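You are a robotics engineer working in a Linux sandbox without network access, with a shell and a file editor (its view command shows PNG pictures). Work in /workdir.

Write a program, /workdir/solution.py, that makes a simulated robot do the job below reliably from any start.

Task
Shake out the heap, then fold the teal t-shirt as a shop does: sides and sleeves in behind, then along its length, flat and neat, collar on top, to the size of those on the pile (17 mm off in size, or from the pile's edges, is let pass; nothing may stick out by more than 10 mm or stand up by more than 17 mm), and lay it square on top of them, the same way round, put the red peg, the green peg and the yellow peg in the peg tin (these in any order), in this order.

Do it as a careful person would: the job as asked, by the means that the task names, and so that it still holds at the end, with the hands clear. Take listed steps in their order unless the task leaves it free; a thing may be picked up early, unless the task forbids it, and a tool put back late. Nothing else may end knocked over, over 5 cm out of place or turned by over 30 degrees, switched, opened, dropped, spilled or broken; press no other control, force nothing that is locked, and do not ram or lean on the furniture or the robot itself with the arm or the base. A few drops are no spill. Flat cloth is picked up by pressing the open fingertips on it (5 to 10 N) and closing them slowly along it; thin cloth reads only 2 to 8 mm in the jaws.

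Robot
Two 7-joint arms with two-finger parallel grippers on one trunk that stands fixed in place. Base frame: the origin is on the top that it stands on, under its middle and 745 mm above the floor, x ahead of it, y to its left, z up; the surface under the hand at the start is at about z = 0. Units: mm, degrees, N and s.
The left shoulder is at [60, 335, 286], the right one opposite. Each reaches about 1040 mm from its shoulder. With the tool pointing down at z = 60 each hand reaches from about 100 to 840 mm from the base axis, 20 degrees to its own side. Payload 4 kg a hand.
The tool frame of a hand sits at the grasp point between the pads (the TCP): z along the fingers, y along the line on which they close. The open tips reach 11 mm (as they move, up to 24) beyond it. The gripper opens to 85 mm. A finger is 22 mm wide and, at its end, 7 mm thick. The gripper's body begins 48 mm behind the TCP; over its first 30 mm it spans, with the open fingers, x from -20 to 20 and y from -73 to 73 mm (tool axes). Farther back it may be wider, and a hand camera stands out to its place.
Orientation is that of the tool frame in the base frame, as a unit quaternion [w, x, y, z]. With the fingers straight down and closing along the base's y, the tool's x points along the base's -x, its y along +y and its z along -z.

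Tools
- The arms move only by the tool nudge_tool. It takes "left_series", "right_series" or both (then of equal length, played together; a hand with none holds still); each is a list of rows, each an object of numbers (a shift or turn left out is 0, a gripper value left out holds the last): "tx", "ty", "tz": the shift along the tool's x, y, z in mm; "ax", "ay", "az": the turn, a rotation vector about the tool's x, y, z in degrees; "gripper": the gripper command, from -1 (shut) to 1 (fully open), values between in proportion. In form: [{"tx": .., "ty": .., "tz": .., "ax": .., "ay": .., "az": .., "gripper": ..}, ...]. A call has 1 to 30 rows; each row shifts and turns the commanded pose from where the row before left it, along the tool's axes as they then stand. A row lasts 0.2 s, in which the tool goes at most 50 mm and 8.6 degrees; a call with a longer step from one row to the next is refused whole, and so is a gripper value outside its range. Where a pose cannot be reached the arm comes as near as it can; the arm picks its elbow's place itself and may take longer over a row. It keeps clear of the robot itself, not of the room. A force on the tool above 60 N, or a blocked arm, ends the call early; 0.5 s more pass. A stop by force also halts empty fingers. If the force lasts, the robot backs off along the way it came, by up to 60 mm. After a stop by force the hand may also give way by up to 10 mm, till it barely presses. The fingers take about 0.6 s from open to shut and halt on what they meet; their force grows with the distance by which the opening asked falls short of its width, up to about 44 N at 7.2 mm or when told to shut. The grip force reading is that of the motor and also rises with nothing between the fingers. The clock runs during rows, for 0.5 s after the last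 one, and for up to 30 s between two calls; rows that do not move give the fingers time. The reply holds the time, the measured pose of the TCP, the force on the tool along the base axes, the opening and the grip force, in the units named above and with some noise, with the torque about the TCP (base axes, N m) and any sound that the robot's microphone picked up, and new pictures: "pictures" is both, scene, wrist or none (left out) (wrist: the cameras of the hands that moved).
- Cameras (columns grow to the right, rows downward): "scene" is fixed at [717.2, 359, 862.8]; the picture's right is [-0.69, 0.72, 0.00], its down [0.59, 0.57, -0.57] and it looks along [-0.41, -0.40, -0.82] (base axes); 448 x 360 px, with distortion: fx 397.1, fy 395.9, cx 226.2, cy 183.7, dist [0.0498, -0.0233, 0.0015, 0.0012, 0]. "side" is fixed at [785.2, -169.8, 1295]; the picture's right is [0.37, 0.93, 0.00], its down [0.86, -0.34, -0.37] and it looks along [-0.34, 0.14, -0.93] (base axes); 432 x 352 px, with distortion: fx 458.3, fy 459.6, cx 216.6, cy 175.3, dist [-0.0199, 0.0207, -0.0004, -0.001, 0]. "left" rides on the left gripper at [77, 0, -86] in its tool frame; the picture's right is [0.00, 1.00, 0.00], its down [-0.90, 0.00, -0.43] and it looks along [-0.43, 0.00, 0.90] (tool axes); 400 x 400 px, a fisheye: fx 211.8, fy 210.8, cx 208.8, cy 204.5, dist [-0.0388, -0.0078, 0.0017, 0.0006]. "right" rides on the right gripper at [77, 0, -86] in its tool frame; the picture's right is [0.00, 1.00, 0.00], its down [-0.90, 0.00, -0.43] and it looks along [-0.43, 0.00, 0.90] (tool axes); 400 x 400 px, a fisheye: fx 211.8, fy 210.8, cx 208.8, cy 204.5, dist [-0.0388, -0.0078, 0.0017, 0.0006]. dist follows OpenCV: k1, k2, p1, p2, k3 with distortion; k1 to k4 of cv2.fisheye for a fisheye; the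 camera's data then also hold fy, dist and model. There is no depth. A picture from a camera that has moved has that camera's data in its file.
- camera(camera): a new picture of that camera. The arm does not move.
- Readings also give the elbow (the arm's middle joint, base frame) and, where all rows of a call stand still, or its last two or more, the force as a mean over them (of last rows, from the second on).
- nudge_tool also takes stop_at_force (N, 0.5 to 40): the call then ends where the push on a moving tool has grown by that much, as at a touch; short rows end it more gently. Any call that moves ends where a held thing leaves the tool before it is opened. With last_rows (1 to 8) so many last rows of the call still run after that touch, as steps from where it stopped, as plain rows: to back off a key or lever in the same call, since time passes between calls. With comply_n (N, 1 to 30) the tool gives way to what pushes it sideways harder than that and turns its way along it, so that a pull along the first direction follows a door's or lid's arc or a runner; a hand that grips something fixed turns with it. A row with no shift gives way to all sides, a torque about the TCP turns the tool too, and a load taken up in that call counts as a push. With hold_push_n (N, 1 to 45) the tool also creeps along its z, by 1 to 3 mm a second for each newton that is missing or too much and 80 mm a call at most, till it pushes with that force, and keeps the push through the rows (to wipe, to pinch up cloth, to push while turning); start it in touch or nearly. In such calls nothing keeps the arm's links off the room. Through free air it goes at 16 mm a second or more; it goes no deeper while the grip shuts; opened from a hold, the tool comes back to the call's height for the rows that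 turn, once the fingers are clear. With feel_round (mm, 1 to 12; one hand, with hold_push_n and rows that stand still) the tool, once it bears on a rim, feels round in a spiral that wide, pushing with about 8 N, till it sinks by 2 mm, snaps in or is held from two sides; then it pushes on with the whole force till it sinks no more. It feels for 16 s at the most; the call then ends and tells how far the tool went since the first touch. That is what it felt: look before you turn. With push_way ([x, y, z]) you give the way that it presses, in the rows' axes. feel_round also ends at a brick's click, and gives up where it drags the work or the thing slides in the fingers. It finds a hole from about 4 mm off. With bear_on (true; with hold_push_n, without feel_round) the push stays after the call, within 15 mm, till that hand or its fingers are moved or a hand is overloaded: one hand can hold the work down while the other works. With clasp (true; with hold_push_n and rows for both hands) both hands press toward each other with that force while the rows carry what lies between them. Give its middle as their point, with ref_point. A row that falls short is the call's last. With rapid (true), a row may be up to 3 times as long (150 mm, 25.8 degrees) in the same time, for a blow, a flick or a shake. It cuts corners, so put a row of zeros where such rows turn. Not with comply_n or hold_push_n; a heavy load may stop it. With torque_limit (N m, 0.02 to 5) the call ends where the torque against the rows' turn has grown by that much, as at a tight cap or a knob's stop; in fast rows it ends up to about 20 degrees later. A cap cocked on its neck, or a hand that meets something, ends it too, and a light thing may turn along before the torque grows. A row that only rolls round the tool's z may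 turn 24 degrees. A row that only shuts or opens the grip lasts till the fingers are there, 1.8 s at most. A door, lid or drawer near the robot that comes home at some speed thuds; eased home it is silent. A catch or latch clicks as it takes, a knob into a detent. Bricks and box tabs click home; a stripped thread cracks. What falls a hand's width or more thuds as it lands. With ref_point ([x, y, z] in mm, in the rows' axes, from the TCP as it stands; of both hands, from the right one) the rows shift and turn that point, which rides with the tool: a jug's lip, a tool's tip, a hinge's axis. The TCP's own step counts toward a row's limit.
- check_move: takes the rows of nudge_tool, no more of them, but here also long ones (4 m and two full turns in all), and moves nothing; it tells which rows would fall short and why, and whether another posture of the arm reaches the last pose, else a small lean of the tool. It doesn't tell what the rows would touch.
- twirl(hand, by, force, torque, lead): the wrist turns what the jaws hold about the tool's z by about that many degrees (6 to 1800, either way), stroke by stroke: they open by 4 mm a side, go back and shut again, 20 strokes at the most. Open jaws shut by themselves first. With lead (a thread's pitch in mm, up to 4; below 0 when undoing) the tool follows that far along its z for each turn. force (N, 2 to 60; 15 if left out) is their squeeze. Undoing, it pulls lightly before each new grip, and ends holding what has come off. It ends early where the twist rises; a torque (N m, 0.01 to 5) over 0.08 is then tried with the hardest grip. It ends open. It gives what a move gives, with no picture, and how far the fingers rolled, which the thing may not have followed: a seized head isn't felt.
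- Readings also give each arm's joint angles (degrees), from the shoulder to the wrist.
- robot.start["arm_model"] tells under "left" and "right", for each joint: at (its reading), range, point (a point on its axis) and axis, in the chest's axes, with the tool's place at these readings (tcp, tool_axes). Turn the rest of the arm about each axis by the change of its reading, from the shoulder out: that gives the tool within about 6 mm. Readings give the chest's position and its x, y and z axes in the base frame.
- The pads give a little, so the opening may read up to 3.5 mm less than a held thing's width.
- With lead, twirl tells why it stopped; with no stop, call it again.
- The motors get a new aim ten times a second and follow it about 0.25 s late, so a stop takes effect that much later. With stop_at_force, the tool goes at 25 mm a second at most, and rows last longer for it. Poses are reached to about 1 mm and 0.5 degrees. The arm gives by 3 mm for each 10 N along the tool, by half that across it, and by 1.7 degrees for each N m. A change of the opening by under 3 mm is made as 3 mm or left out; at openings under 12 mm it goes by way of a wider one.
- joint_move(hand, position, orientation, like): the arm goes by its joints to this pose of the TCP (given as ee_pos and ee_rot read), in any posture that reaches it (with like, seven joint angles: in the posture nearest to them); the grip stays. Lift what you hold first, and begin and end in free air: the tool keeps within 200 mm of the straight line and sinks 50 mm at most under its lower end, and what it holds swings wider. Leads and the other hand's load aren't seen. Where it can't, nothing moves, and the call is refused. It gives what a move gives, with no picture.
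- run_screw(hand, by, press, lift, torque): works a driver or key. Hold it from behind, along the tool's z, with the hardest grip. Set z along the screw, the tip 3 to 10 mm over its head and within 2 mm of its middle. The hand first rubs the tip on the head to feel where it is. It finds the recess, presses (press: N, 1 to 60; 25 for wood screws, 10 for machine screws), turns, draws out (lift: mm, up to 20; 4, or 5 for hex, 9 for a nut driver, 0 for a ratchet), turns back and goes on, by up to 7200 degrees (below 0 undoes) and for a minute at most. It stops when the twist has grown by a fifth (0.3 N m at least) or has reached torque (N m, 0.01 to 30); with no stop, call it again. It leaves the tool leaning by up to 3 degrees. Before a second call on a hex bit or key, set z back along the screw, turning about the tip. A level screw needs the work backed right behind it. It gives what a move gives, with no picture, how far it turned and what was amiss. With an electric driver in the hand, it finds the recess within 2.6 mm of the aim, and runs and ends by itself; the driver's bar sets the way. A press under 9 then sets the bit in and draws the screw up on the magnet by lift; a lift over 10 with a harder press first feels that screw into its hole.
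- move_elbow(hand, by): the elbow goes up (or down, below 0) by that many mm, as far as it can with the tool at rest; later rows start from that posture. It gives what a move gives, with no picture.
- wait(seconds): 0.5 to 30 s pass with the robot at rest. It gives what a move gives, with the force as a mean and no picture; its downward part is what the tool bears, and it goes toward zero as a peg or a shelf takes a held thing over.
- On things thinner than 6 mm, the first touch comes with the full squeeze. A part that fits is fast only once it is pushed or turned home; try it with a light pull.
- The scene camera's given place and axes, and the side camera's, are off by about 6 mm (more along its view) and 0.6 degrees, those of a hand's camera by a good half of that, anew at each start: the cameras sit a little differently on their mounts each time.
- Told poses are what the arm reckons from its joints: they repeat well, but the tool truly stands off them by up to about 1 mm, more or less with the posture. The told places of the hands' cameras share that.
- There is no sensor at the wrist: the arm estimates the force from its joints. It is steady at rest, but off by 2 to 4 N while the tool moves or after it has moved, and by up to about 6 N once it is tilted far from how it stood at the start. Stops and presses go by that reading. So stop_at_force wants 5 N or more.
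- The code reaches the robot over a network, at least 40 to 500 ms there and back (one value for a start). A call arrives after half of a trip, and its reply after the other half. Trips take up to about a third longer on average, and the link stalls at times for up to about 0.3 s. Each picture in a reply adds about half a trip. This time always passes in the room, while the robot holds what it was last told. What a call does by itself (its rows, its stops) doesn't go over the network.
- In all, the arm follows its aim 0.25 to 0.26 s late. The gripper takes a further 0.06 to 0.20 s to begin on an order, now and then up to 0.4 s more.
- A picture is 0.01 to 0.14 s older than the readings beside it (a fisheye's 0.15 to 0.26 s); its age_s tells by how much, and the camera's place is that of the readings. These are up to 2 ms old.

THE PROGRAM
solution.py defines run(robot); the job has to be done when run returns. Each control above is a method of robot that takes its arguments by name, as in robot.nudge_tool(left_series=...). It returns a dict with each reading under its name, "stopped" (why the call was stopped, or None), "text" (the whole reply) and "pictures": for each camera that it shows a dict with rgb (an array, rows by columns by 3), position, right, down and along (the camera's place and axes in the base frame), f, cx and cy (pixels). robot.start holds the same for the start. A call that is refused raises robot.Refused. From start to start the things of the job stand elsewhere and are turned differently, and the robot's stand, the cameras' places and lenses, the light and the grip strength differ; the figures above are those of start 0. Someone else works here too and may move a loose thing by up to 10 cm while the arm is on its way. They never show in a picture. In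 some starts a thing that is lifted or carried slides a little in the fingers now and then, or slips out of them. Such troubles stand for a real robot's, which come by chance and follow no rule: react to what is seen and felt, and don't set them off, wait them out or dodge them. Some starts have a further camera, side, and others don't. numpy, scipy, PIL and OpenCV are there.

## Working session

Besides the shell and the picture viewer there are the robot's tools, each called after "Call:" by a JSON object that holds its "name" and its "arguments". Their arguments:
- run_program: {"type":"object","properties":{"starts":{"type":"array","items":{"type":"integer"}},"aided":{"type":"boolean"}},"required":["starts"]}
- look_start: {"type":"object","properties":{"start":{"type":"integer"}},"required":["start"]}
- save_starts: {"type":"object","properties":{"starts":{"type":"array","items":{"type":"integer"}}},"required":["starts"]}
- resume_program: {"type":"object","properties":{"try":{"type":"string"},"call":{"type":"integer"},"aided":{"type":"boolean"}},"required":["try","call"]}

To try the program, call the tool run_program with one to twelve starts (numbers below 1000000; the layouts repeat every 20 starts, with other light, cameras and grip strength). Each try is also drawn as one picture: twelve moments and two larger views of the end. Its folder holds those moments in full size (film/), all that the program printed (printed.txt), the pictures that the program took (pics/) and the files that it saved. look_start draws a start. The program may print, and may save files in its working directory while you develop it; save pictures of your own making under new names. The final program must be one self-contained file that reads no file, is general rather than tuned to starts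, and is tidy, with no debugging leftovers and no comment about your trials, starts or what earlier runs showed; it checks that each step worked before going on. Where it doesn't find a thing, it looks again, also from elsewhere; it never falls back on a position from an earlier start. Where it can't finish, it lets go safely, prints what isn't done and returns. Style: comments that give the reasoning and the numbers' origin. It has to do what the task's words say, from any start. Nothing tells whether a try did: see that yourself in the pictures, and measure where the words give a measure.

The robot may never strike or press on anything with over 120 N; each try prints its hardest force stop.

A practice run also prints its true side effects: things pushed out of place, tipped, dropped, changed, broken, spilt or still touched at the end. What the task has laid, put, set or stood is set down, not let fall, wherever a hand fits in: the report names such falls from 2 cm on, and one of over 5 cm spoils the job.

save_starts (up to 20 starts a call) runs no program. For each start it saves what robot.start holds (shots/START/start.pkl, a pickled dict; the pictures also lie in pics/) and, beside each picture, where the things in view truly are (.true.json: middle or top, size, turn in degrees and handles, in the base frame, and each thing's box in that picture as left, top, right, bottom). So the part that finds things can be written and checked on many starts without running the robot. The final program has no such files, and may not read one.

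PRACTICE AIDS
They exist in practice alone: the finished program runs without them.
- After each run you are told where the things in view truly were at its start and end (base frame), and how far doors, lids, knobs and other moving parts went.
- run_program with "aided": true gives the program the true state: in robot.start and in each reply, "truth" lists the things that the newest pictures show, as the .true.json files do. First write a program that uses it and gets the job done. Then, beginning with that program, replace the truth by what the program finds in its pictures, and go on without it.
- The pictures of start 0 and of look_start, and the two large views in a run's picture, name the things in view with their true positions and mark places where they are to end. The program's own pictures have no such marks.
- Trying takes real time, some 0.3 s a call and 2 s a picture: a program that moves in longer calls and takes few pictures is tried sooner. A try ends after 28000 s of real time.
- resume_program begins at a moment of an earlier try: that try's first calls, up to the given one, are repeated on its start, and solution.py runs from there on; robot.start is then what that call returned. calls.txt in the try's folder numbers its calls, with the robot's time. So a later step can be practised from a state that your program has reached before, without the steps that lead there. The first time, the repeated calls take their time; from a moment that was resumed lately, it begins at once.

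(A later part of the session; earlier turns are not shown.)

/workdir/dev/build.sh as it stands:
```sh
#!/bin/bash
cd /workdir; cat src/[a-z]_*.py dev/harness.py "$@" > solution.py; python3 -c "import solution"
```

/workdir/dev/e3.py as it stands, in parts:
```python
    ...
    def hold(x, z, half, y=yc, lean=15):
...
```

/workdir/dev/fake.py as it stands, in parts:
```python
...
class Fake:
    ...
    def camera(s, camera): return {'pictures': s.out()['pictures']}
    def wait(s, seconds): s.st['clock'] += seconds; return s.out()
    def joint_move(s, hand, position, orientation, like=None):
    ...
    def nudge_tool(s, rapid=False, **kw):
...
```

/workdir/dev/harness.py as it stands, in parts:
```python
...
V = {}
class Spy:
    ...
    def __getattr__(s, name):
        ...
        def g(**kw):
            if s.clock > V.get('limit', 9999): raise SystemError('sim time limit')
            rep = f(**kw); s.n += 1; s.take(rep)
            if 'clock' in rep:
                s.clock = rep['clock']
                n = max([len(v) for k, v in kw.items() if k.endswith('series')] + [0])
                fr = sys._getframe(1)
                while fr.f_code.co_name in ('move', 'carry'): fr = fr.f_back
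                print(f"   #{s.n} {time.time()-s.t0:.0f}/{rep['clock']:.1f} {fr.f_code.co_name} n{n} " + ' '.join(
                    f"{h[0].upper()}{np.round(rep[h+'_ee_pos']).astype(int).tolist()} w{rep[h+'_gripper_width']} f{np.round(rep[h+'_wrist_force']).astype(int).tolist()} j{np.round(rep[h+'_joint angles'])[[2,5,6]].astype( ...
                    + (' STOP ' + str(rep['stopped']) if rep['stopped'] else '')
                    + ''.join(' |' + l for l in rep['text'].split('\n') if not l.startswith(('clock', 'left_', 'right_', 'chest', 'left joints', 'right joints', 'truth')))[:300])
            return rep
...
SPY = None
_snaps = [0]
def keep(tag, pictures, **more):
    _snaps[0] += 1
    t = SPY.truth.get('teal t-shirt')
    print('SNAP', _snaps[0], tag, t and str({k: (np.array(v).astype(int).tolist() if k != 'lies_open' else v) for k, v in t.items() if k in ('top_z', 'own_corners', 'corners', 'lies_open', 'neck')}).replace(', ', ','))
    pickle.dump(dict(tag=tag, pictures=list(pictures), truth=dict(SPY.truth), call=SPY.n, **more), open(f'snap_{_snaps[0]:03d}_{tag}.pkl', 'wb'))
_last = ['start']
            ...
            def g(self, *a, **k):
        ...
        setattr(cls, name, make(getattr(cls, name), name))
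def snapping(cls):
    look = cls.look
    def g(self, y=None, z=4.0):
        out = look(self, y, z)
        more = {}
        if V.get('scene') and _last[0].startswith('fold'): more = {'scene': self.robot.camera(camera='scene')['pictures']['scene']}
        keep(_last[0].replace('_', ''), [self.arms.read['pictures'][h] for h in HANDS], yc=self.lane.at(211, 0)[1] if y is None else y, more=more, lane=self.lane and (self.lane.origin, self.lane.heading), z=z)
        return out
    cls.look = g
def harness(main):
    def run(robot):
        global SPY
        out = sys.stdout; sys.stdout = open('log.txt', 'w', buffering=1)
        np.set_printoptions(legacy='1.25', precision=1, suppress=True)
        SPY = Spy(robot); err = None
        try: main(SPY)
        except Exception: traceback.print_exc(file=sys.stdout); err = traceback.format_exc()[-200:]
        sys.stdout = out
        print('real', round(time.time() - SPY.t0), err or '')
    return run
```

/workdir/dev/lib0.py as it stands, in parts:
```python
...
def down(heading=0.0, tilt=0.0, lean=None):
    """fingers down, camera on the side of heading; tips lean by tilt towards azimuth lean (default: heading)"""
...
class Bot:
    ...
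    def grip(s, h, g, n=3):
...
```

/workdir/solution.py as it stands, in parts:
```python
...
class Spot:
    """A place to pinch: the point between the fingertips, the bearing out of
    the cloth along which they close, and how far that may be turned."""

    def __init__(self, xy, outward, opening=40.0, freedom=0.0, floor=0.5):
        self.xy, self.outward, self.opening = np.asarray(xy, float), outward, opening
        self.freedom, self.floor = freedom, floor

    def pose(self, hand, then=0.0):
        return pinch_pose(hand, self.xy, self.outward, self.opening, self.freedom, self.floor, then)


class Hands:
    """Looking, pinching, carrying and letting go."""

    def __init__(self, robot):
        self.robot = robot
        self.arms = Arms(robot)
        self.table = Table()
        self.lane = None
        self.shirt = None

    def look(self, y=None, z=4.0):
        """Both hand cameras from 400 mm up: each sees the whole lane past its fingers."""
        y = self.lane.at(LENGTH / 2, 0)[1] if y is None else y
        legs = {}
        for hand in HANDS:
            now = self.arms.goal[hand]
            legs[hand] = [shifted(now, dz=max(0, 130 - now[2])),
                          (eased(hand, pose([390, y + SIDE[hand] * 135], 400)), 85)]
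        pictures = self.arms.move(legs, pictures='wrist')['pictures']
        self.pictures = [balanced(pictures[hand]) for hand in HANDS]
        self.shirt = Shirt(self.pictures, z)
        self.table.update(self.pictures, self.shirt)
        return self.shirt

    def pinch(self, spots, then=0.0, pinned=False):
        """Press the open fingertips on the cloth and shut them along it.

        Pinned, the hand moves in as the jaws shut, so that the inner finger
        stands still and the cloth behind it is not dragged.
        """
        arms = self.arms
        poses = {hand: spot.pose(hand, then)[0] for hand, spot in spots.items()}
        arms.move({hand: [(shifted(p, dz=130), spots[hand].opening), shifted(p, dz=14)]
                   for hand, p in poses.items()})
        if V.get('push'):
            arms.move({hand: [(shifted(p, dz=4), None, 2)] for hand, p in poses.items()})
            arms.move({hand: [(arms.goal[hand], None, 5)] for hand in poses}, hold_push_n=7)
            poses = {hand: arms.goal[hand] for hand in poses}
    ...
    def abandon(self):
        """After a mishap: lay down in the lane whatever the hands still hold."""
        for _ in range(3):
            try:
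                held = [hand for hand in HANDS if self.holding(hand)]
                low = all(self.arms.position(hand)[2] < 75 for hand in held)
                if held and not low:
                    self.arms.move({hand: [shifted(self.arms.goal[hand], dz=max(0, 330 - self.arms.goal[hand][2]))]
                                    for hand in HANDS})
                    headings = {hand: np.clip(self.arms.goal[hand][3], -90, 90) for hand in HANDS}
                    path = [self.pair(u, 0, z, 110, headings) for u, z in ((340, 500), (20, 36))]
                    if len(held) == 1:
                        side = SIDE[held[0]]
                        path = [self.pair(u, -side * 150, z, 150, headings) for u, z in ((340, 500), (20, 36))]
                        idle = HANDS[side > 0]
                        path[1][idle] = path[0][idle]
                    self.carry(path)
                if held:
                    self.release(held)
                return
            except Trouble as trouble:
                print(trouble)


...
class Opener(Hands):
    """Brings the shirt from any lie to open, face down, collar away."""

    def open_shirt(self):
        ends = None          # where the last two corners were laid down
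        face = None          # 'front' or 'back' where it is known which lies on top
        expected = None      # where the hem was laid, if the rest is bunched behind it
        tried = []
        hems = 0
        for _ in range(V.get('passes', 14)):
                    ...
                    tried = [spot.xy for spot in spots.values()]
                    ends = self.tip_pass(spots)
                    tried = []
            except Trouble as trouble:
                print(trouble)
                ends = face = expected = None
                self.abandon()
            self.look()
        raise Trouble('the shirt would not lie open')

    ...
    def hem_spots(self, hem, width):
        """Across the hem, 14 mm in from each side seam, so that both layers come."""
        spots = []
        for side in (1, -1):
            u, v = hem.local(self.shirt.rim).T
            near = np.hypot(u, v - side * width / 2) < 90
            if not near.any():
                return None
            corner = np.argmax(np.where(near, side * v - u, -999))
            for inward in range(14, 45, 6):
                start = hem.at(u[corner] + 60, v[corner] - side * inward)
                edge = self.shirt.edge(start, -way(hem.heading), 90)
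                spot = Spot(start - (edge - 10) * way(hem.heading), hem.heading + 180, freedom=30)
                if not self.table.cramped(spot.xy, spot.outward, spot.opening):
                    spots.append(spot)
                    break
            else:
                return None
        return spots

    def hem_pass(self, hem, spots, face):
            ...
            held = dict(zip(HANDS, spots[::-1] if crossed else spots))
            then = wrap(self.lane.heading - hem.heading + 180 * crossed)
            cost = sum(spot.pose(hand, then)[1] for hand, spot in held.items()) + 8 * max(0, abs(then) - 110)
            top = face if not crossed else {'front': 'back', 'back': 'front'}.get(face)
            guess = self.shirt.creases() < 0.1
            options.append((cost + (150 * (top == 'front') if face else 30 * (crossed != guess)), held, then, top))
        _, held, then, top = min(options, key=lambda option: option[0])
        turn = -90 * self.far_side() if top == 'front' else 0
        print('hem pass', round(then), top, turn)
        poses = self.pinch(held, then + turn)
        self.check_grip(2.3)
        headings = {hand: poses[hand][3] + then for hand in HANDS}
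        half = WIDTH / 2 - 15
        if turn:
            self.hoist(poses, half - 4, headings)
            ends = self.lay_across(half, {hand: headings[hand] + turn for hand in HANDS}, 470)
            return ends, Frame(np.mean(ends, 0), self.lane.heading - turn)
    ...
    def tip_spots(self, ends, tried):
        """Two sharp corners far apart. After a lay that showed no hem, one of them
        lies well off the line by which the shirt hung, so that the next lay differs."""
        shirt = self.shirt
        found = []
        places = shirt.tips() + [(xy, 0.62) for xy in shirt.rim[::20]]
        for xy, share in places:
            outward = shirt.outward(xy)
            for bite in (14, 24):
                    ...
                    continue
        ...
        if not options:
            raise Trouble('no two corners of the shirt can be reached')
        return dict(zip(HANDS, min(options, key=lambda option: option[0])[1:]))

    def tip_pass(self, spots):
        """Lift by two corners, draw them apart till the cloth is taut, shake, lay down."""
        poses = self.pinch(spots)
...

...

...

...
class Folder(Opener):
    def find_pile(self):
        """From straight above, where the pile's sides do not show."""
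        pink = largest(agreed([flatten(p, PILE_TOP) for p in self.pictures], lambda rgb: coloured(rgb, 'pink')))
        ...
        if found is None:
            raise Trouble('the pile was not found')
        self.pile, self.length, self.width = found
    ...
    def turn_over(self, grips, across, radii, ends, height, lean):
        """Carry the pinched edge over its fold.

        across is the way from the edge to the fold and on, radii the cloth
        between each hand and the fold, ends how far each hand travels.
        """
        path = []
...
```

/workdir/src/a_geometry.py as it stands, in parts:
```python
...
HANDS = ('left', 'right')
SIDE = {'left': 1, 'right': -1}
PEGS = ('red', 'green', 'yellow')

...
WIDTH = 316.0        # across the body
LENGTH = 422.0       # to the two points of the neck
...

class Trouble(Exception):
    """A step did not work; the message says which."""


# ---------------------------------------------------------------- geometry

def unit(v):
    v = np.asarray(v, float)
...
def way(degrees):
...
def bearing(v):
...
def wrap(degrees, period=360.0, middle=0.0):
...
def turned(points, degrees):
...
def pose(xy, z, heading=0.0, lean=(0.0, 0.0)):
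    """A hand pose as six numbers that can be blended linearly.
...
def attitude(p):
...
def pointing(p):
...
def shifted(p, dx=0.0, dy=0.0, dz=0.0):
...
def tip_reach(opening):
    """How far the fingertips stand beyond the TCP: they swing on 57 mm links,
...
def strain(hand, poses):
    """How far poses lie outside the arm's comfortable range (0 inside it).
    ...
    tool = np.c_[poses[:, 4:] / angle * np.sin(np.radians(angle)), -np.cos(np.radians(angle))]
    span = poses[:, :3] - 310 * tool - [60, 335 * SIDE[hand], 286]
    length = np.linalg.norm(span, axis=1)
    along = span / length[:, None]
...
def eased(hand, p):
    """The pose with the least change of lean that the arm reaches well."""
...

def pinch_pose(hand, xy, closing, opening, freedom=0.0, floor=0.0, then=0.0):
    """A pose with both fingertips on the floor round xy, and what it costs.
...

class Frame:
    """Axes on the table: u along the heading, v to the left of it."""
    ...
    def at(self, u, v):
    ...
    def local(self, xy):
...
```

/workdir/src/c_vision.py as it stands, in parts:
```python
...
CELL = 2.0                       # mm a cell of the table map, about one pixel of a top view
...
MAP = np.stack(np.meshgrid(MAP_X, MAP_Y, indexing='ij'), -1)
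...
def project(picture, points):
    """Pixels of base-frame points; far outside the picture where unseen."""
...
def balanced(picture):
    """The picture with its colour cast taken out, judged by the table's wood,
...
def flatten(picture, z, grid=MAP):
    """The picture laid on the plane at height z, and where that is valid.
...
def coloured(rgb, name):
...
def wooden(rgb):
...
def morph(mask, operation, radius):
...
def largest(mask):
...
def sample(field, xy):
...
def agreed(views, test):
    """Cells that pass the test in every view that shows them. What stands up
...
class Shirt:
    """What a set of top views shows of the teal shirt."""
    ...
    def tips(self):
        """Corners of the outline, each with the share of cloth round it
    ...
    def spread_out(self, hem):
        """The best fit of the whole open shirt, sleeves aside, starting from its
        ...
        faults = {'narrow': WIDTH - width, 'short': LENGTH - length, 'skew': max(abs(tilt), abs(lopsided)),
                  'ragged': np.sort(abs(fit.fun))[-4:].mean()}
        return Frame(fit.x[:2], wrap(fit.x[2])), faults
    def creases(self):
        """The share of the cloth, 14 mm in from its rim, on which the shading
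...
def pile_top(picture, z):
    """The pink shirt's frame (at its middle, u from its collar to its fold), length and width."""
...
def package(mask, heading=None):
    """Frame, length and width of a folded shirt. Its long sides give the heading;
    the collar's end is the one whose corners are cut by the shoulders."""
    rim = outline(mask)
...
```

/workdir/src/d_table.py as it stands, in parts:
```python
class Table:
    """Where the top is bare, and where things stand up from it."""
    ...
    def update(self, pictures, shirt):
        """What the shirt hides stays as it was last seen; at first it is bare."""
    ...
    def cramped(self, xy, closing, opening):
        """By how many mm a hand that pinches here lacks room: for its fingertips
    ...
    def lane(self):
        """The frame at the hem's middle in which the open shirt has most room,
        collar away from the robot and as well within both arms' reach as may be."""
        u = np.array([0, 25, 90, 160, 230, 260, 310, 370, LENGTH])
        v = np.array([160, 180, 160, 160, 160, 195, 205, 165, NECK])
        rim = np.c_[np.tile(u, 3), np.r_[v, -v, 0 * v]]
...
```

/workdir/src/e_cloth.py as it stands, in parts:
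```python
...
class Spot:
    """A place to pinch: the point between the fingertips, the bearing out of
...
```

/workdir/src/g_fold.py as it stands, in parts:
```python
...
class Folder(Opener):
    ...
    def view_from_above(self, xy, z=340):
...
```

```bash
cd /workdir && grep 'passed its limit' runs/00[45]*/log.txt | sed -E 's/: +/ /; s/runs.//; s/.log.txt//' | cut -c1-235; cat runs/005_start6/calls.txt | head -5; ls runs/005_start6
```

```text
004_start2 #23 433/57.4 pinch n14 L[632,-191,86] w40.7 f[0,-2,2] j[38,75,50] R[233,-214,75] w41.2 f[1,-1,9] j[15,33,-2] STOP stopped in row 14 (right hand): the force on the tool passed its limit at 60 N (the readings are from after th
004_start2 #24 463/58.6 pinch n2 L[628,-185,27] w40.7 f[0,-3,0] j[36,70,52] R[236,-213,44] w50.0 f[0,2,6] j[12,26,1] STOP stopped in row 2 (right hand): the force on the tool passed its limit at 60 N (the readings are from after the st
004_start6 #29 649/75.7 pinch n10 L[339,210,82] w40.9 f[0,3,5] j[32,31,-47] R[371,-61,76] w40.3 f[0,1,-1] j[35,43,-52] STOP stopped in row 10 (left hand): the force on the tool passed its limit at 60 N (the readings are from after the 
004_start6 #30 656/76.9 pinch n2 L[336,210,77] w49.1 f[0,-1,-3] j[32,30,-45] R[373,-60,62] w40.3 f[-1,1,-2] j[34,40,-51] STOP stopped in row 2 (left hand): the force on the tool passed its limit at 69 N (the readings are from after the
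004_start6 #31 670/78.4 pinch n5 L[343,207,44] w35.3 f[0,3,4] j[25,22,-39] R[376,-59,32] w0.0 f[0,0,0] j[30,35,-47] STOP stopped in row 4 (left hand): the force on the tool passed its limit at 60 N (the readings are from after the stop
004_start6 #35 702/91.8 a_pass n25 L[322,226,82] w36.4 f[1,0,4] j[50,29,-64] R[309,-57,61] w0.0 f[-1,1,0] j[38,35,-100] STOP stopped in row 19 (left hand): the force on the tool passed its limit at 80 N (the readings are from after the
004_start6 #38 716/99.0 pinch n9 L[346,201,82] w40.3 f[2,0,4] j[37,32,-33] R[374,-62,78] w40.0 f[0,0,1] j[31,41,-58] STOP stopped in row 9 (left hand): the force on the tool passed its limit at 60 N (the readings are from after the sto
004_start7 #41 834/89.9 a_pass n25 L[256,426,29] w36.0 f[1,-1,2] j[109,58,29] R[253,152,41] w32.8 f[2,2,1] j[36,48,-120] STOP stopped in row 22 (right hand): the force on the tool passed its limit at 60 N (the readings are from after t
004_start8 #29 600/68.3 a_pass n24 L[200,94,33] w36.0 f[-2,0,1] j[36,21,-86] R[199,-179,33] w36.0 f[2,2,0] j[-4,21,39] STOP stopped in row 20 (right hand): the force on the tool passed its limit at 60 N (the readings are from after the
005_start14 #85 2747/247.1 pinch n7 L[484,56,28] w54.4 f[-1,1,3] j[-50,54,10] e510 R[492,-90,34] w18.1 f[0,2,4] j[-15,37,-128] e587 STOP stopped in row 3 (left hand): the force on the tool passed its limit at 63 N (the readings are fro
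005_start14:<run_path>.Trouble a move stopped: stopped in row 3 (left hand): the force on the tool passed its limit at 63 N (the readings are from after the stop) (hand on the other arm); the commanded pose is now the measured one
1 4.0 s nudge_tool
2 14.7 s joint_move
3 24.3 s joint_move
4 25.9 s nudge_tool
5 28.6 s nudge_tool
calls.txt
film
film.png
log.txt
pics
printed.txt
snap_001_start.pkl
snap_002_abandon.pkl
snap_003_tippass.pkl
snap_004_hempass.pkl
snap_005_hempass.pkl
snap_006_hempass.pkl
snap_007_foldside.pkl
snap_008_foldside.pkl
snap_009_foldlength.pkl
snap_010_pile.pkl
snap_011_oblique.pkl
solution.py
```

```bash
cd /workdir && mkdir -p old && cp -r src old/src_005 && python3 - <<'E'
import re
s=open('src/a_geometry.py').read()
a=s.index('def pinch_pose'); b=s.index('class Frame')
s=s[:a]+'''def tip_pose(hand, xy, z, heading, lean=(0.0, 0.0)):
    """The pose, eased if need be, that has the shut fingertips at a place."""
    tip = np.r_[xy, z]
    p = pose(xy, z, heading, lean)
    p[:3] = tip - tip_reach(0) * pointing(p)
    p = eased(hand, p)
    p[:3] = tip - tip_reach(0) * pointing(p)
    return p


def tip_of(p):
    return p[:3] + tip_reach(0) * pointing(p)


# A hand as balls (x, y, z in its tool frame, radius): knuckles, body, wrist and camera.
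BALLS = np.array([[0, 35, -45, 28], [0, -35, -45, 28], [0, 0, -110, 45], [0, 0, -180, 48], [0, 0, -250, 50],
                  [0, 0, -310, 55], [80, 25, -100, 32], [80, -25, -100, 32]], float)


def gap(p, q):
    """The room between two hands."""
    a, b = (r[:3] + attitude(r).apply(BALLS[:, :3]) for r in (p, q))
    return (np.linalg.norm(a[:, None] - b, axis=-1) - BALLS[:, 3:] - BALLS[:, 3]).min()


'''+s[b:]
s=s.replace('''class Trouble(Exception):
    """A step did not work; the message says which."""
''','''class Trouble(Exception):
    """A step did not work; the message says which."""


class Missed(Trouble):
    """A pinch took no cloth, so the shirt still lies as it did."""
''')
open('src/a_geometry.py','w').write(s)
E
cat > src/b_arms.py <<'E'
# -------------------------------------------------------------------- arms

class Arms:
    """Turns lists of poses into rows, and keeps the latest readings."""

    def __init__(self, robot):
        self.robot = robot
        self.read = robot.start
        self.goal = {}
        self.aim = {}
        for hand in HANDS:
            # The last joint reads about minus the heading, which tells its winding.
            self.goal[hand] = pose((0, 0), 0, -self.joints(hand)[6])
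            self.resync(hand)

    def position(self, hand):
        return np.array(self.read[hand + '_ee_pos'], float)

    def rotation(self, hand):
        w, x, y, z = self.read[hand + '_ee_rot']
        return Rotation.from_quat([x, y, z, w])

    def joints(self, hand):
        return self.read[hand + '_joint angles']

    def opening(self, hand):
        return self.read[hand + '_gripper_width']

    def force(self, hand):
        return np.array(self.read[hand + '_wrist_force'], float)

    def resync(self, hand):
        """Take the measured pose as the one that the next rows start from."""
        position, rotation = self.position(hand), self.rotation(hand)
        self.aim[hand] = (position, rotation)
        tool = rotation.apply([0, 0, 1])
        lean = unit(tool[:2]) * np.degrees(np.arccos(np.clip(-tool[2], -1, 1)))
        upright = Rotation.from_rotvec([-lean[1], lean[0], 0], degrees=True) * rotation
        heading = wrap(bearing(upright.apply([1, 0, 0])), middle=self.goal[hand][3])
        self.goal[hand] = pose(position, position[2], heading, lean)

    def repose(self, hand, p):
        """Go to p by the joints, elbow up and the wrist mid-range; by rows
        where the robot finds no way for that."""
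        x, y, z, w = attitude(p).as_quat()
        try:
            self.read = self.robot.joint_move(
                hand=hand, position=p[:3].tolist(), orientation=[w, x, y, z],
                like=[25, 25, 0, 95, 0, 65, 0])
            self.goal[hand] = p
            self.resync(hand)
        except self.robot.Refused:
            self.move({hand: [p]})

    def plan(self, legs, step, twist):
        """The waypoints, a row apart, of legs that are played together:
        {hand: [pose or (pose, opening[, least rows])]}."""
        points = {hand: [(self.goal[hand], None)] for hand in legs}
        for i in range(max(map(len, legs.values()))):
            now = {}
            count = 1
            for hand, path in legs.items():
                start = points[hand][-1][0]
                leg = path[i] if i < len(path) else start
                p, opening, least = (leg + (1,))[:3] if isinstance(leg, tuple) else (leg, None, 1)
                turn = np.hypot(p[3] - start[3], np.linalg.norm(p[4:] - start[4:]))
                count = max(count, least, np.linalg.norm(p[:3] - start[:3]) / step, turn / twist)
                now[hand] = (start, p, opening)
            count = int(np.ceil(count))
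            for hand, (start, p, opening) in now.items():
                points[hand] += [(start + (p - start) * k / count, opening) for k in range(1, count + 1)]
        return {hand: path[1:] for hand, path in points.items()}

    def series(self, points):
        """Waypoints as the tool's arguments: steps along the tool's own axes."""
        series = {}
        for hand, path in points.items():
            position, rotation = self.aim[hand]
            rows = series[hand + '_series'] = []
            for p, opening in path:
                shift = rotation.inv().apply(p[:3] - position)
                turn = (rotation.inv() * attitude(p)).as_rotvec(degrees=True)
                position, rotation = p[:3], attitude(p)
                rows.append(dict(zip(('tx', 'ty', 'tz', 'ax', 'ay', 'az'), np.r_[shift, turn].round(3).tolist())))
                if opening is not None:
                    rows[-1]['gripper'] = float(np.clip(opening / 42.5 - 1, -1, 1))
        return series

    def reaches(self, legs):
        """Whether the arms could play these legs from where they are."""
        reply = self.robot.check_move(**self.series(self.plan(legs, 400, 60)))
        print('CHECK', {k: v for k, v in reply.items() if not k.startswith(('left_', 'right_', 'chest', 'truth', 'pictures'))})
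        return 'short by' not in reply['text']

    def move(self, legs, step=46.0, loaded=False, pictures='none', **options):
        """Play legs together.

        Rows add to the commanded pose, not to the measured one. In free air
        the two agree, so the measured pose is taken over to shed drift; a
        loaded hand is bent away from its command, which is then kept. Falling
        short, or any stop but a touch that was asked for, is raised as Trouble.
        """
        points = self.plan(legs, step, 7.5)
        total = len(next(iter(points.values())))
        for i in range(0, total, 30):
            part = {hand: path[i:i + 30] for hand, path in points.items()}
            self.read = self.robot.nudge_tool(**self.series(part), **options,
                                              pictures=pictures if i + 30 >= total else 'none')
            stopped = self.read['stopped']
            for hand, path in part.items():
                self.goal[hand] = path[-1][0]
                self.aim[hand] = (self.goal[hand][:3], attitude(self.goal[hand]))
            short = any(np.linalg.norm(self.position(hand) - self.goal[hand][:3]) > 12 for hand in legs)
            if stopped or short or not loaded:
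                for hand in legs:
                    self.resync(hand)
            if stopped and 'stop_at_force' in options:
                break
            if stopped or short:
                raise Trouble('a move %s' % (stopped or 'fell short'))
        return self.read

    def insist(self, legs, **options):
        """A move that opens or shuts the jaws. The robot halts it when cloth
        shifts between them, so what is left of it is played again."""
        for _ in range(2):
            try:
                return self.move(legs, **options)
            except Trouble:
                if 'left the tool' not in (self.read['stopped'] or ''):
                    raise
                done = min(np.argmin([np.linalg.norm((leg[0] if isinstance(leg, tuple) else leg)[:3]
                                                     - self.position(hand)) for leg in path])
                           for hand, path in legs.items())
                legs = {hand: path[done:] for hand, path in legs.items()}
        return self.move(legs, **options)

    def touch_down(self, hand, lowest):
        """Sink till the hand meets something, or its TCP is at the lowest height.
        At 12 mm a second the stop's delay adds 10 N; 6 N is above the reading's noise."""
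        p = self.goal[hand]
        self.move({hand: [shifted(p, dz=lowest - p[2])]}, step=2.5, stop_at_force=6)
        return self.goal[hand]

E
cat > src/h_pegs.py <<'E'


# --------------------------------------------------------------------- pegs

PEG_LENGTH = 90.0
TIN = (125.0, 90.0)      # outside; its walls are 3 mm thick
TIN_FLOOR, TIN_RIM = 13.0, 44.0
CARRY = 60.0             # height of the fingertips with a peg: just over the rim, so that a slip falls little


def peg_cells(picture, name, z):
    """Cells of a peg's colour, away from the shirts and the tray, whose edges can look alike."""
    rgb, valid = flatten(picture, z)
    large = morph(coloured(rgb, 'teal') | coloured(rgb, 'pink') | coloured(rgb, 'orange'), cv2.MORPH_OPEN, 10)
    return coloured(rgb, name) & valid & ~morph(large & valid, cv2.MORPH_DILATE, 16)


def find_peg(picture, name, z=14.0):
    """The peg's frame, or None: the best place for a bar of its colour with none
    of that colour round it, which tells it from the red carpet too."""
    mask = peg_cells(picture, name, z)
    offsets = np.stack(np.meshgrid(*[np.arange(-70, 71, CELL)] * 2, indexing='ij'), -1)
    options = []
    for heading in np.arange(0, 180, 7.5):
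        u, v = abs(np.moveaxis(turned(offsets, -heading), -1, 0))
        parts = (u < 40) & (v < 4.5), (u < 40) & (abs(v - 16) < 3), (abs(u - 61) < 6) & (v < 6)
        kernel = sum(weight * part / part.sum() for weight, part in zip((1, -1.5, -0.4), parts))
        score = cv2.filter2D(mask.astype(np.float32), -1, kernel.astype(np.float32))
        options.append((score.max(), heading, MAP.reshape(-1, 2)[score.argmax()]))
    score, heading, middle = max(options, key=lambda option: option[0])
    if score < 0.35:
        return None
    u, v = Frame(middle, heading).local(MAP[mask]).T
    own = (abs(u) < 56) & (abs(v) < 11)
    slope, offset = np.polyfit(u[own], v[own], 1)
    along = (u[own].min() + u[own].max()) / 2 if np.ptp(u[own]) < PEG_LENGTH + 10 else 0.0
    return Frame(Frame(middle, heading).at(along, offset + slope * along), heading + np.degrees(np.arctan(slope)))


def find_tin(picture, slack):
    """The tin's frame, u along it, or None. Seen aslant, its side adds to its
    outline, for which slack (mm) allows."""
    rgb, valid = flatten(picture, TIN_RIM)
    blue = morph(coloured(rgb, 'blue') & valid, cv2.MORPH_OPEN, 2)
    labels, count = ndimage.label(morph(blue, cv2.MORPH_CLOSE, 14))
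    for label in range(1, count + 1):
        box = cv2.boxPoints(cv2.minAreaRect(MAP[labels == label].astype(np.float32)))
        long, short = sorted((box[1] - box[0], box[2] - box[1]), key=np.linalg.norm, reverse=True)
        excess = np.linalg.norm([long, short], axis=1) + CELL - TIN
        if (excess > -12).all() and (excess < slack).all():
            return Frame(box.mean(0), wrap(bearing(long), 180))
    return None


class PegPacker(Hands):
    """Puts the pegs in the tin with the right hand, on whose side they lie."""

    def search(self, find, near=None):
        """Look where a thing was last seen, then all over the table; what is
        found from high up is looked at again from 240 mm straight above it."""
        for xy in [near] * (near is not None) + [None] * 0:
            found = find(self.view_from_above(xy, 155))
            if found and np.linalg.norm(found.origin - xy) < 40:
                return found
        for xy in ((580, -380), (580, -60), (330, -480), (330, -120), (470, 200)):
            found = find(self.view_from_above(np.array(xy, float), 320))
            if found:
                found = find(self.view_from_above(found.origin, 155))
            if found:
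                return found
        return None

    def locate_tin(self):
        self.tin = self.search(lambda picture: find_tin(picture, 40), self.tin and self.tin.origin)
        if self.tin is None:
            raise Trouble('the peg tin was not found')

    def in_tin(self, peg):
        """Both ends within the walls; a peg that leans on the rim has one beyond them."""
        ends = self.tin.local(peg.at(np.array([-1, 1]) * (PEG_LENGTH / 2 - 3), 0))
        return (abs(ends) < np.array(TIN) / 2 - 2).all()

    def pegs_outside(self):
        self.locate_tin()
        picture = self.view_from_above(self.tin.origin, 155)
        self.packed = {name: peg for name in PEGS for peg in [find_peg(picture, name, TIN_FLOOR + 8)]
                       if peg and self.in_tin(peg)}
        return [name for name in PEGS if name not in self.packed]

    def pack_pegs(self):
        self.tin = None
        self.park('left')
        for attempt in range(12):
            outside = self.pegs_outside()
            if not outside:
                return
            name = outside[attempt % len(outside)]
            try:
                self.pick_peg(name)
                self.put_peg(name)
            except Trouble as trouble:
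                print(trouble)
                self.set_down()
        raise Trouble('not in the tin: the %s peg' % ', the '.join(self.pegs_outside()))

    def has_peg(self):
        """A peg is 15 mm thick, and the pads give by up to 3.5 mm."""
        return 6 < self.arms.opening('right') < 20

    def pick_peg(self, name):
        arms = self.arms
        peg = self.search(lambda picture: find_peg(picture, name))
        if peg is None:
            raise Trouble('the %s peg was not found' % name)
        print('peg', name, peg.origin, peg.heading)
        heading = wrap(peg.heading, 180, middle=self.tin.heading)
        # 30 mm leaves 7 mm a side for the camera's error, and fits between a peg and its neighbours.
        p = Spot(peg.origin, heading + 90, 30, floor=0).poses('right', facing=heading)[0][1]
        arms.move({'right': [(shifted(p, dz=CARRY + 20), 30), shifted(p, dz=30)]})
        p = arms.touch_down('right', p[2] - 1)
        beside = self.beside_board(peg, tip_of(p)[2])
        if beside is not None:
            # One finger stands on the board and the peg lies below it: draw the peg away first.
            p = shifted(p, *(9 * beside), 2.5)
            arms.move({'right': [(shifted(p, *(-9 * beside)), None), (p, 22, 4)]})
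            p = arms.touch_down('right', tip_reach(22) - 1)
        p = shifted(p, dz=2.5)
        arms.move({'right': [p, (p, 0), (p, 0, 2)]})
        if self.has_peg():
            arms.move({'right': [shifted(p, dz=CARRY - tip_of(p)[2])]}, step=20)
        if not self.has_peg():
            raise Trouble('the %s peg is not in the fingers' % name)

    def beside_board(self, peg, floor):
        """If the fingers stopped on the 9 mm board though the peg has bare wood
        on one side: the way to that side."""
        rgb, _ = flatten(self.picture, 5)
        wood = [sample(wooden(rgb), peg.at(np.arange(-10, 11, 4.0), side * 13)).mean() for side in (1, -1)]
        if floor > 5 and max(wood) > 0.7:
            return way(peg.heading + (90 if wood[0] > wood[1] else -90))
        return None

    def put_peg(self, name):
        arms = self.arms
        # With the camera over the tin: it may have been moved, and the peg may have slid.
        heading = wrap(self.tin.heading, 180, middle=arms.goal['right'][3])
        p = tip_pose('right', self.tin.origin - 77 * way(heading), CARRY, heading)
        picture = balanced(arms.move({'right': [p]}, step=30, pictures='wrist')['pictures']['right'])
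        self.keep_picture('carry', picture)
        tin = find_tin(picture, 14)
        if tin is None or not self.has_peg():
            raise Trouble('the tin has moved, or the peg has slipped')
        print('tin', self.tin.origin, self.tin.heading, tin.origin, tin.heading)
        self.tin = tin
        u, v = Frame(tip_of(p)[:2], heading).local(MAP[peg_cells(picture, name, CARRY + 6)]).T
        end = u[(abs(v) < 10) & (u < 75)]
        slid = np.clip(end.max() - PEG_LENGTH / 2, -20, 20) if len(end) else 0.0
        # The walls leave 18 mm to either side of the middle for a peg and the opening fingers.
        taken = [tin.local(peg.origin)[1] for peg in self.packed.values()]
        slot = max((18, -18, 0), key=lambda v: min([abs(v - other) for other in taken], default=0))
        print('slid', slid, 'slot', slot, taken)
        heading = wrap(tin.heading, 180, middle=heading)
        p = tip_pose('right', tin.at(0, slot) - slid * way(heading), CARRY, heading)
        arms.move({'right': [p, shifted(p, dz=TIN_RIM + 6 - CARRY)]}, step=30)
        p = arms.touch_down('right', p[2] - CARRY + TIN_FLOOR + 1)
        self.let_peg_go(p)

    def let_peg_go(self, p):
        p = shifted(p, dz=1.5)
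        self.arms.insist({'right': [(p, 24), (p, 24, 2), (shifted(p, dz=70), 24, 3)]})

    def set_down(self):
        """After a mishap: a peg still held goes back on whatever is beneath it."""
        try:
            p = self.arms.touch_down('right', tip_reach(0)) if self.has_peg() else self.arms.goal['right']
            self.let_peg_go(p)
        except Trouble as trouble:
            print(trouble)
E
git status 2>/dev/null | head -2; mv src/h_job.py src/i_job.py
```

```text
(no output)
```

```bash
cd /workdir && cat > src/e_cloth.py <<'E'


# ------------------------------------------------------------ handling cloth

class Spot:
    """A place to pinch: the point between the fingertips, the bearing out of
    the cloth along which they close, and how far that may be turned."""

    def __init__(self, xy, outward, opening=40.0, freedom=0.0, floor=0.5):
        self.xy, self.outward, self.opening = np.asarray(xy, float), outward, opening
        self.freedom, self.floor = freedom, floor

    def poses(self, hand, then=0.0, facing=None):
        """(cost, pose) with both fingertips on the floor, best first.

        The wrist must be free to turn by then degrees afterwards. The hand may
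        lean only about the line of closing, else one fingertip would lift; less
        far towards the camera's side, where the camera would meet the table.
        """
        lean = np.arange(-30, 46, 3.0)
        c, s = way(lean)
        reach = tip_reach(self.opening)
        options = []
        for slew in np.arange(-self.freedom, self.freedom + 1, 15.0):
            for heading in wrap(self.outward + slew + np.array([90, 270])) if facing is None else [facing]:
                # The pad, 22 mm wide, lands on its corner when it leans.
                poses = np.c_[self.xy - np.outer((reach - 8) * s, way(heading)), self.floor + reach * c + 11 * abs(s),
                              0 * lean + heading, np.outer(lean, way(heading))]
                wound = abs(heading + then + 25 * SIDE[hand])
                cost = (abs(lean) + 2 * strain(hand, poses) + 0.4 * abs(slew) + 0.03 * abs(heading + then / 2)
                        + 2 * max(0, wound - 135))
                options.append((cost.min(), poses[cost.argmin()]))
        return sorted(options, key=lambda option: option[0])


def pinch_poses(spots, then=0.0):
    """The cost and the poses of the best pair of pinches that keep the hands 35 mm apart."""
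    options = [(left_cost + right_cost + 8 * max(0, 35 - gap(left, right)), {'left': left, 'right': right})
               for left_cost, left in spots['left'].poses('left', then)
               for right_cost, right in spots['right'].poses('right', then)]
    return min(options, key=lambda option: option[0])


def together(path):
    """Poses of both hands, one pair after the other, as legs."""
    return {hand: [poses[hand] for poses in path] for hand in path[0]}


class Hands:
    """Looking, pinching, carrying and letting go."""

    def __init__(self, robot):
        self.robot = robot
        self.arms = Arms(robot)
        self.table = Table()
        self.lane = None
        self.shirt = None

    def look(self, y=None, z=4.0):
        """Both hand cameras from 400 mm up: each sees the whole lane past its fingers."""
        arms = self.arms
        y = self.lane.at(LENGTH / 2, 0)[1] if y is None else y
        posts = {hand: eased(hand, pose([390, y + SIDE[hand] * 135], 400)) for hand in HANDS}
        try:
            arms.move({hand: [shifted(arms.goal[hand], dz=max(0, 130 - arms.goal[hand][2])), (posts[hand], 85)]
                       for hand in HANDS}, pictures='wrist')
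        except Trouble:
            # The arms are in each other's way: one at a time, the nearer first.
            for hand in sorted(HANDS, key=lambda hand: arms.goal[hand][0]):
                arms.repose(hand, posts[hand])
            arms.move({hand: [(posts[hand], 85, 3)] for hand in HANDS}, pictures='wrist')
        self.pictures = [balanced(arms.read['pictures'][hand]) for hand in HANDS]
        self.keep_look(y, z)
        for hand in HANDS:
            # The upper arm's roll creeps from move to move, till the elbows get in the way.
            if abs(arms.joints(hand)[2]) > 20:
                arms.repose(hand, posts[hand])
        self.shirt = Shirt(self.pictures, z)
        self.table.update(self.pictures, self.shirt)
        return self.shirt

    def view_from_above(self, xy, z):
        """The right hand's picture, with its camera over xy and its TCP at height z."""
        now = self.arms.goal['right']
        post = eased('right', pose(xy - [60, 0], z))
        legs = [shifted(now, dz=max(0, min(z, 200) - now[2])), (post, 85, 3)]
        try:
            self.arms.move({'right': legs}, pictures='wrist')
        except Trouble:
            self.arms.repose('right', post)
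            self.arms.move({'right': legs[1:]}, pictures='wrist')
        self.picture = balanced(self.arms.read['pictures']['right'])
        return self.picture

    def park(self, hand):
        now = self.arms.goal[hand]
        self.arms.move({hand: [shifted(now, dz=max(0, 180 - now[2])), pose([400, SIDE[hand] * 460], 300)]})

    def pinch(self, spots, then=0.0, pinned=1.0, least=0.8):
        """Press the open fingertips on the cloth and shut them along it.

        Pinned, the hand moves in as the jaws shut, so that the inner finger
        stands still and the cloth behind it is not dragged.
        """
        arms = self.arms
        poses = pinch_poses(spots, then)[1]
        arms.move({hand: [(shifted(p, dz=130), spots[hand].opening), shifted(p, dz=14)]
                   for hand, p in poses.items()})
        free = {hand: arms.force(hand)[2] for hand in poses}
        arms.move({hand: [(p, None, 2)] for hand, p in poses.items()}, loaded=True)
        legs = {}
        for hand, spot in spots.items():
            # The arm gives 0.3 mm a newton; 5 to 10 N are wanted.
            push = arms.force(hand)[2] - free[hand]
            p = shifted(poses[hand], dz=0.3 * (max(push, 0) - np.clip(push, 4, 8)))
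            legs[hand] = []
            for left in (0.8, 0.6, 0.4, 0.2, 0.0):
                inward = -way(spot.outward) * (1 - left) * (spot.opening / 2 - 2) * pinned
                rise = tip_reach(left * spot.opening) - tip_reach(spot.opening)
                legs[hand].append((shifted(p, *inward, rise), left * spot.opening))
            legs[hand].append((legs[hand][-1][0], 0, 3))
        arms.insist(legs, loaded=True)
        for hand in spots:
            if not self.holding(hand) or arms.opening(hand) < least:
                raise Missed('the %s hand got too little cloth' % hand)
        return {hand: arms.goal[hand] for hand in spots}

    def holding(self, hand):
        """Empty jaws read 0; cloth reads 2 to 8 mm, a wad of it more."""
        return 0.8 < self.arms.opening(hand) < 27

    def check_grip(self):
        for hand in HANDS:
            if not self.holding(hand):
                raise Trouble('the cloth has slipped from the %s hand' % hand)

    def release(self, hands=HANDS, opening=34, wipe=None):
        """Open, and draw the fingers out along themselves. A pinch leaves a ridge;
        a wipe (mm, out of the cloth) strokes it flat with the inner finger."""
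        legs = {}
        for hand in hands:
            p = self.arms.goal[hand]
            if wipe is None:
                out = shifted(p, *(-45 * pointing(p)))
                legs[hand] = [(shifted(p, dz=2), opening), (shifted(p, dz=4), opening, 2), out, shifted(out, dz=45)]
            else:
                out = shifted(p, *wipe)
                legs[hand] = [(shifted(p, dz=2), opening), (shifted(p, *(4 * unit(wipe)), 1), opening, 2),
                              (out, opening, 4), shifted(out, dz=70)]
        self.arms.insist(legs)

    def pair(self, u, v, z, half, headings, turn=0.0, lean=0.0):
        """Poses with the fingertips round a point of the lane, half to each side of it.
        With turn 0 they stand abreast; lean sets the wrists apart."""
        line = way(self.lane.heading + 90 + turn)
        poses = {}
        for hand in HANDS:
            xy = self.lane.at(u, v) + SIDE[hand] * half * line
            # Cloth takes a twist, the wrist does not turn past its end.
            ahead = bearing(xy - SHOULDER[hand][:2])
            heading = np.clip(headings[hand], ahead - 145, ahead + 145)
            poses[hand] = tip_pose(hand, xy, z, heading, -SIDE[hand] * lean * line)
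        return poses

    def carry(self, path, **options):
        self.arms.move(together(path), **options)

    def abandon(self):
        """After a mishap: lay down in the lane whatever the hands still hold."""
        arms = self.arms
        for _ in range(3):
            try:
                held = [hand for hand in HANDS if self.holding(hand)]
                if any(tip_of(arms.goal[hand])[2] > 50 for hand in held):
                    self.carry([{hand: shifted(arms.goal[hand], dz=max(0, 300 - arms.goal[hand][2])) for hand in HANDS}])
                    headings = {hand: np.clip(arms.goal[hand][3], -90, 90) for hand in HANDS}
                    if len(held) == 2:
                        half = np.linalg.norm(arms.position('left') - arms.position('right')) / 2
                        path = [self.pair(u, 0, z, np.clip(half, 70, 140), headings) for u, z in ((340, 460), (20, 12))]
                    else:
                        side = SIDE[held[0]]
                        path = [self.pair(u, -side * 150, z, 150, headings) for u, z in ((340, 490), (20, 12))]
                        idle = HANDS[side > 0]
                        path[1][idle] = path[0][idle]
                    self.carry(path)
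                if held:
                    self.release(held)
                return
            except Trouble as trouble:
                print(trouble)
E
cat > src/f_open.py <<'E'


# -------------------------------------------------------- opening the shirt

HOIST = 170.0        # how far up the lane the shirt is shaken
HIGH = 475.0         # and how high: clear of the table, by any two corners


class Opener(Hands):
    """Brings the shirt from any lie to open, face down, collar away."""

    def open_shirt(self):
        ends = None          # where the hands last let go
        swap = None          # the hem's frame, if it was laid down for the hands to change places
        tried = []           # corners that gave no hold
        history = []
        for count in range(V.get('passes', 20)):
            shirt = self.shirt
            try:
                hem, width, miss = shirt.hem(swap)
                frame, faults = shirt.spread_out(hem)
                whole = miss < 7 and faults['short'] < 70
                face = 'front' if shirt.print.sum() * CELL ** 2 > 500 else 'back'
                ready = whole and face == 'back' and self.in_lane(frame)
                # A fault that many passes have not cured is let pass.
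                leeway = 1 + 0.15 * max(0, count - 7)
                flat = all(faults[name] < leeway * limit for name, limit in FLAT.items())
                print('lie', round(miss, 1), {k: round(v) for k, v in faults.items()}, face, whole, ready, flat)
                if ready and flat and (history[-1:] == ['shoulders'] or not V.get('shoulders')):
                    return frame
                stuck = history[-4:] == ['hem'] * 4
                spots = self.hem_spots(hem, width) if miss < (14 if swap else 6.5) and not stuck else None
                # Each pass frees the end that hangs, and keeps the folds of the end that it holds.
                if ready and history[-1:] == ['hem'] and self.shoulder_spots(frame):
                    history.append('shoulders')
                    ends, swap = self.shoulder_pass(self.shoulder_spots(frame)), None
                elif spots:
                    history.append('hem')
                    crossed = face == 'front' if whole else None
                    if swap:
                        crossed = np.linalg.norm(spots[0].xy - ends[0]) < np.linalg.norm(spots[1].xy - ends[0])
                    ends, swap = self.hem_pass(hem, spots, crossed)
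                else:
                    history.append('tips')
                    spots = self.tip_spots(ends, tried)
                    tried += [spot.xy for spot in spots.values()]
                    ends, swap, tried = self.tip_pass(spots), None, []
            except Trouble as trouble:
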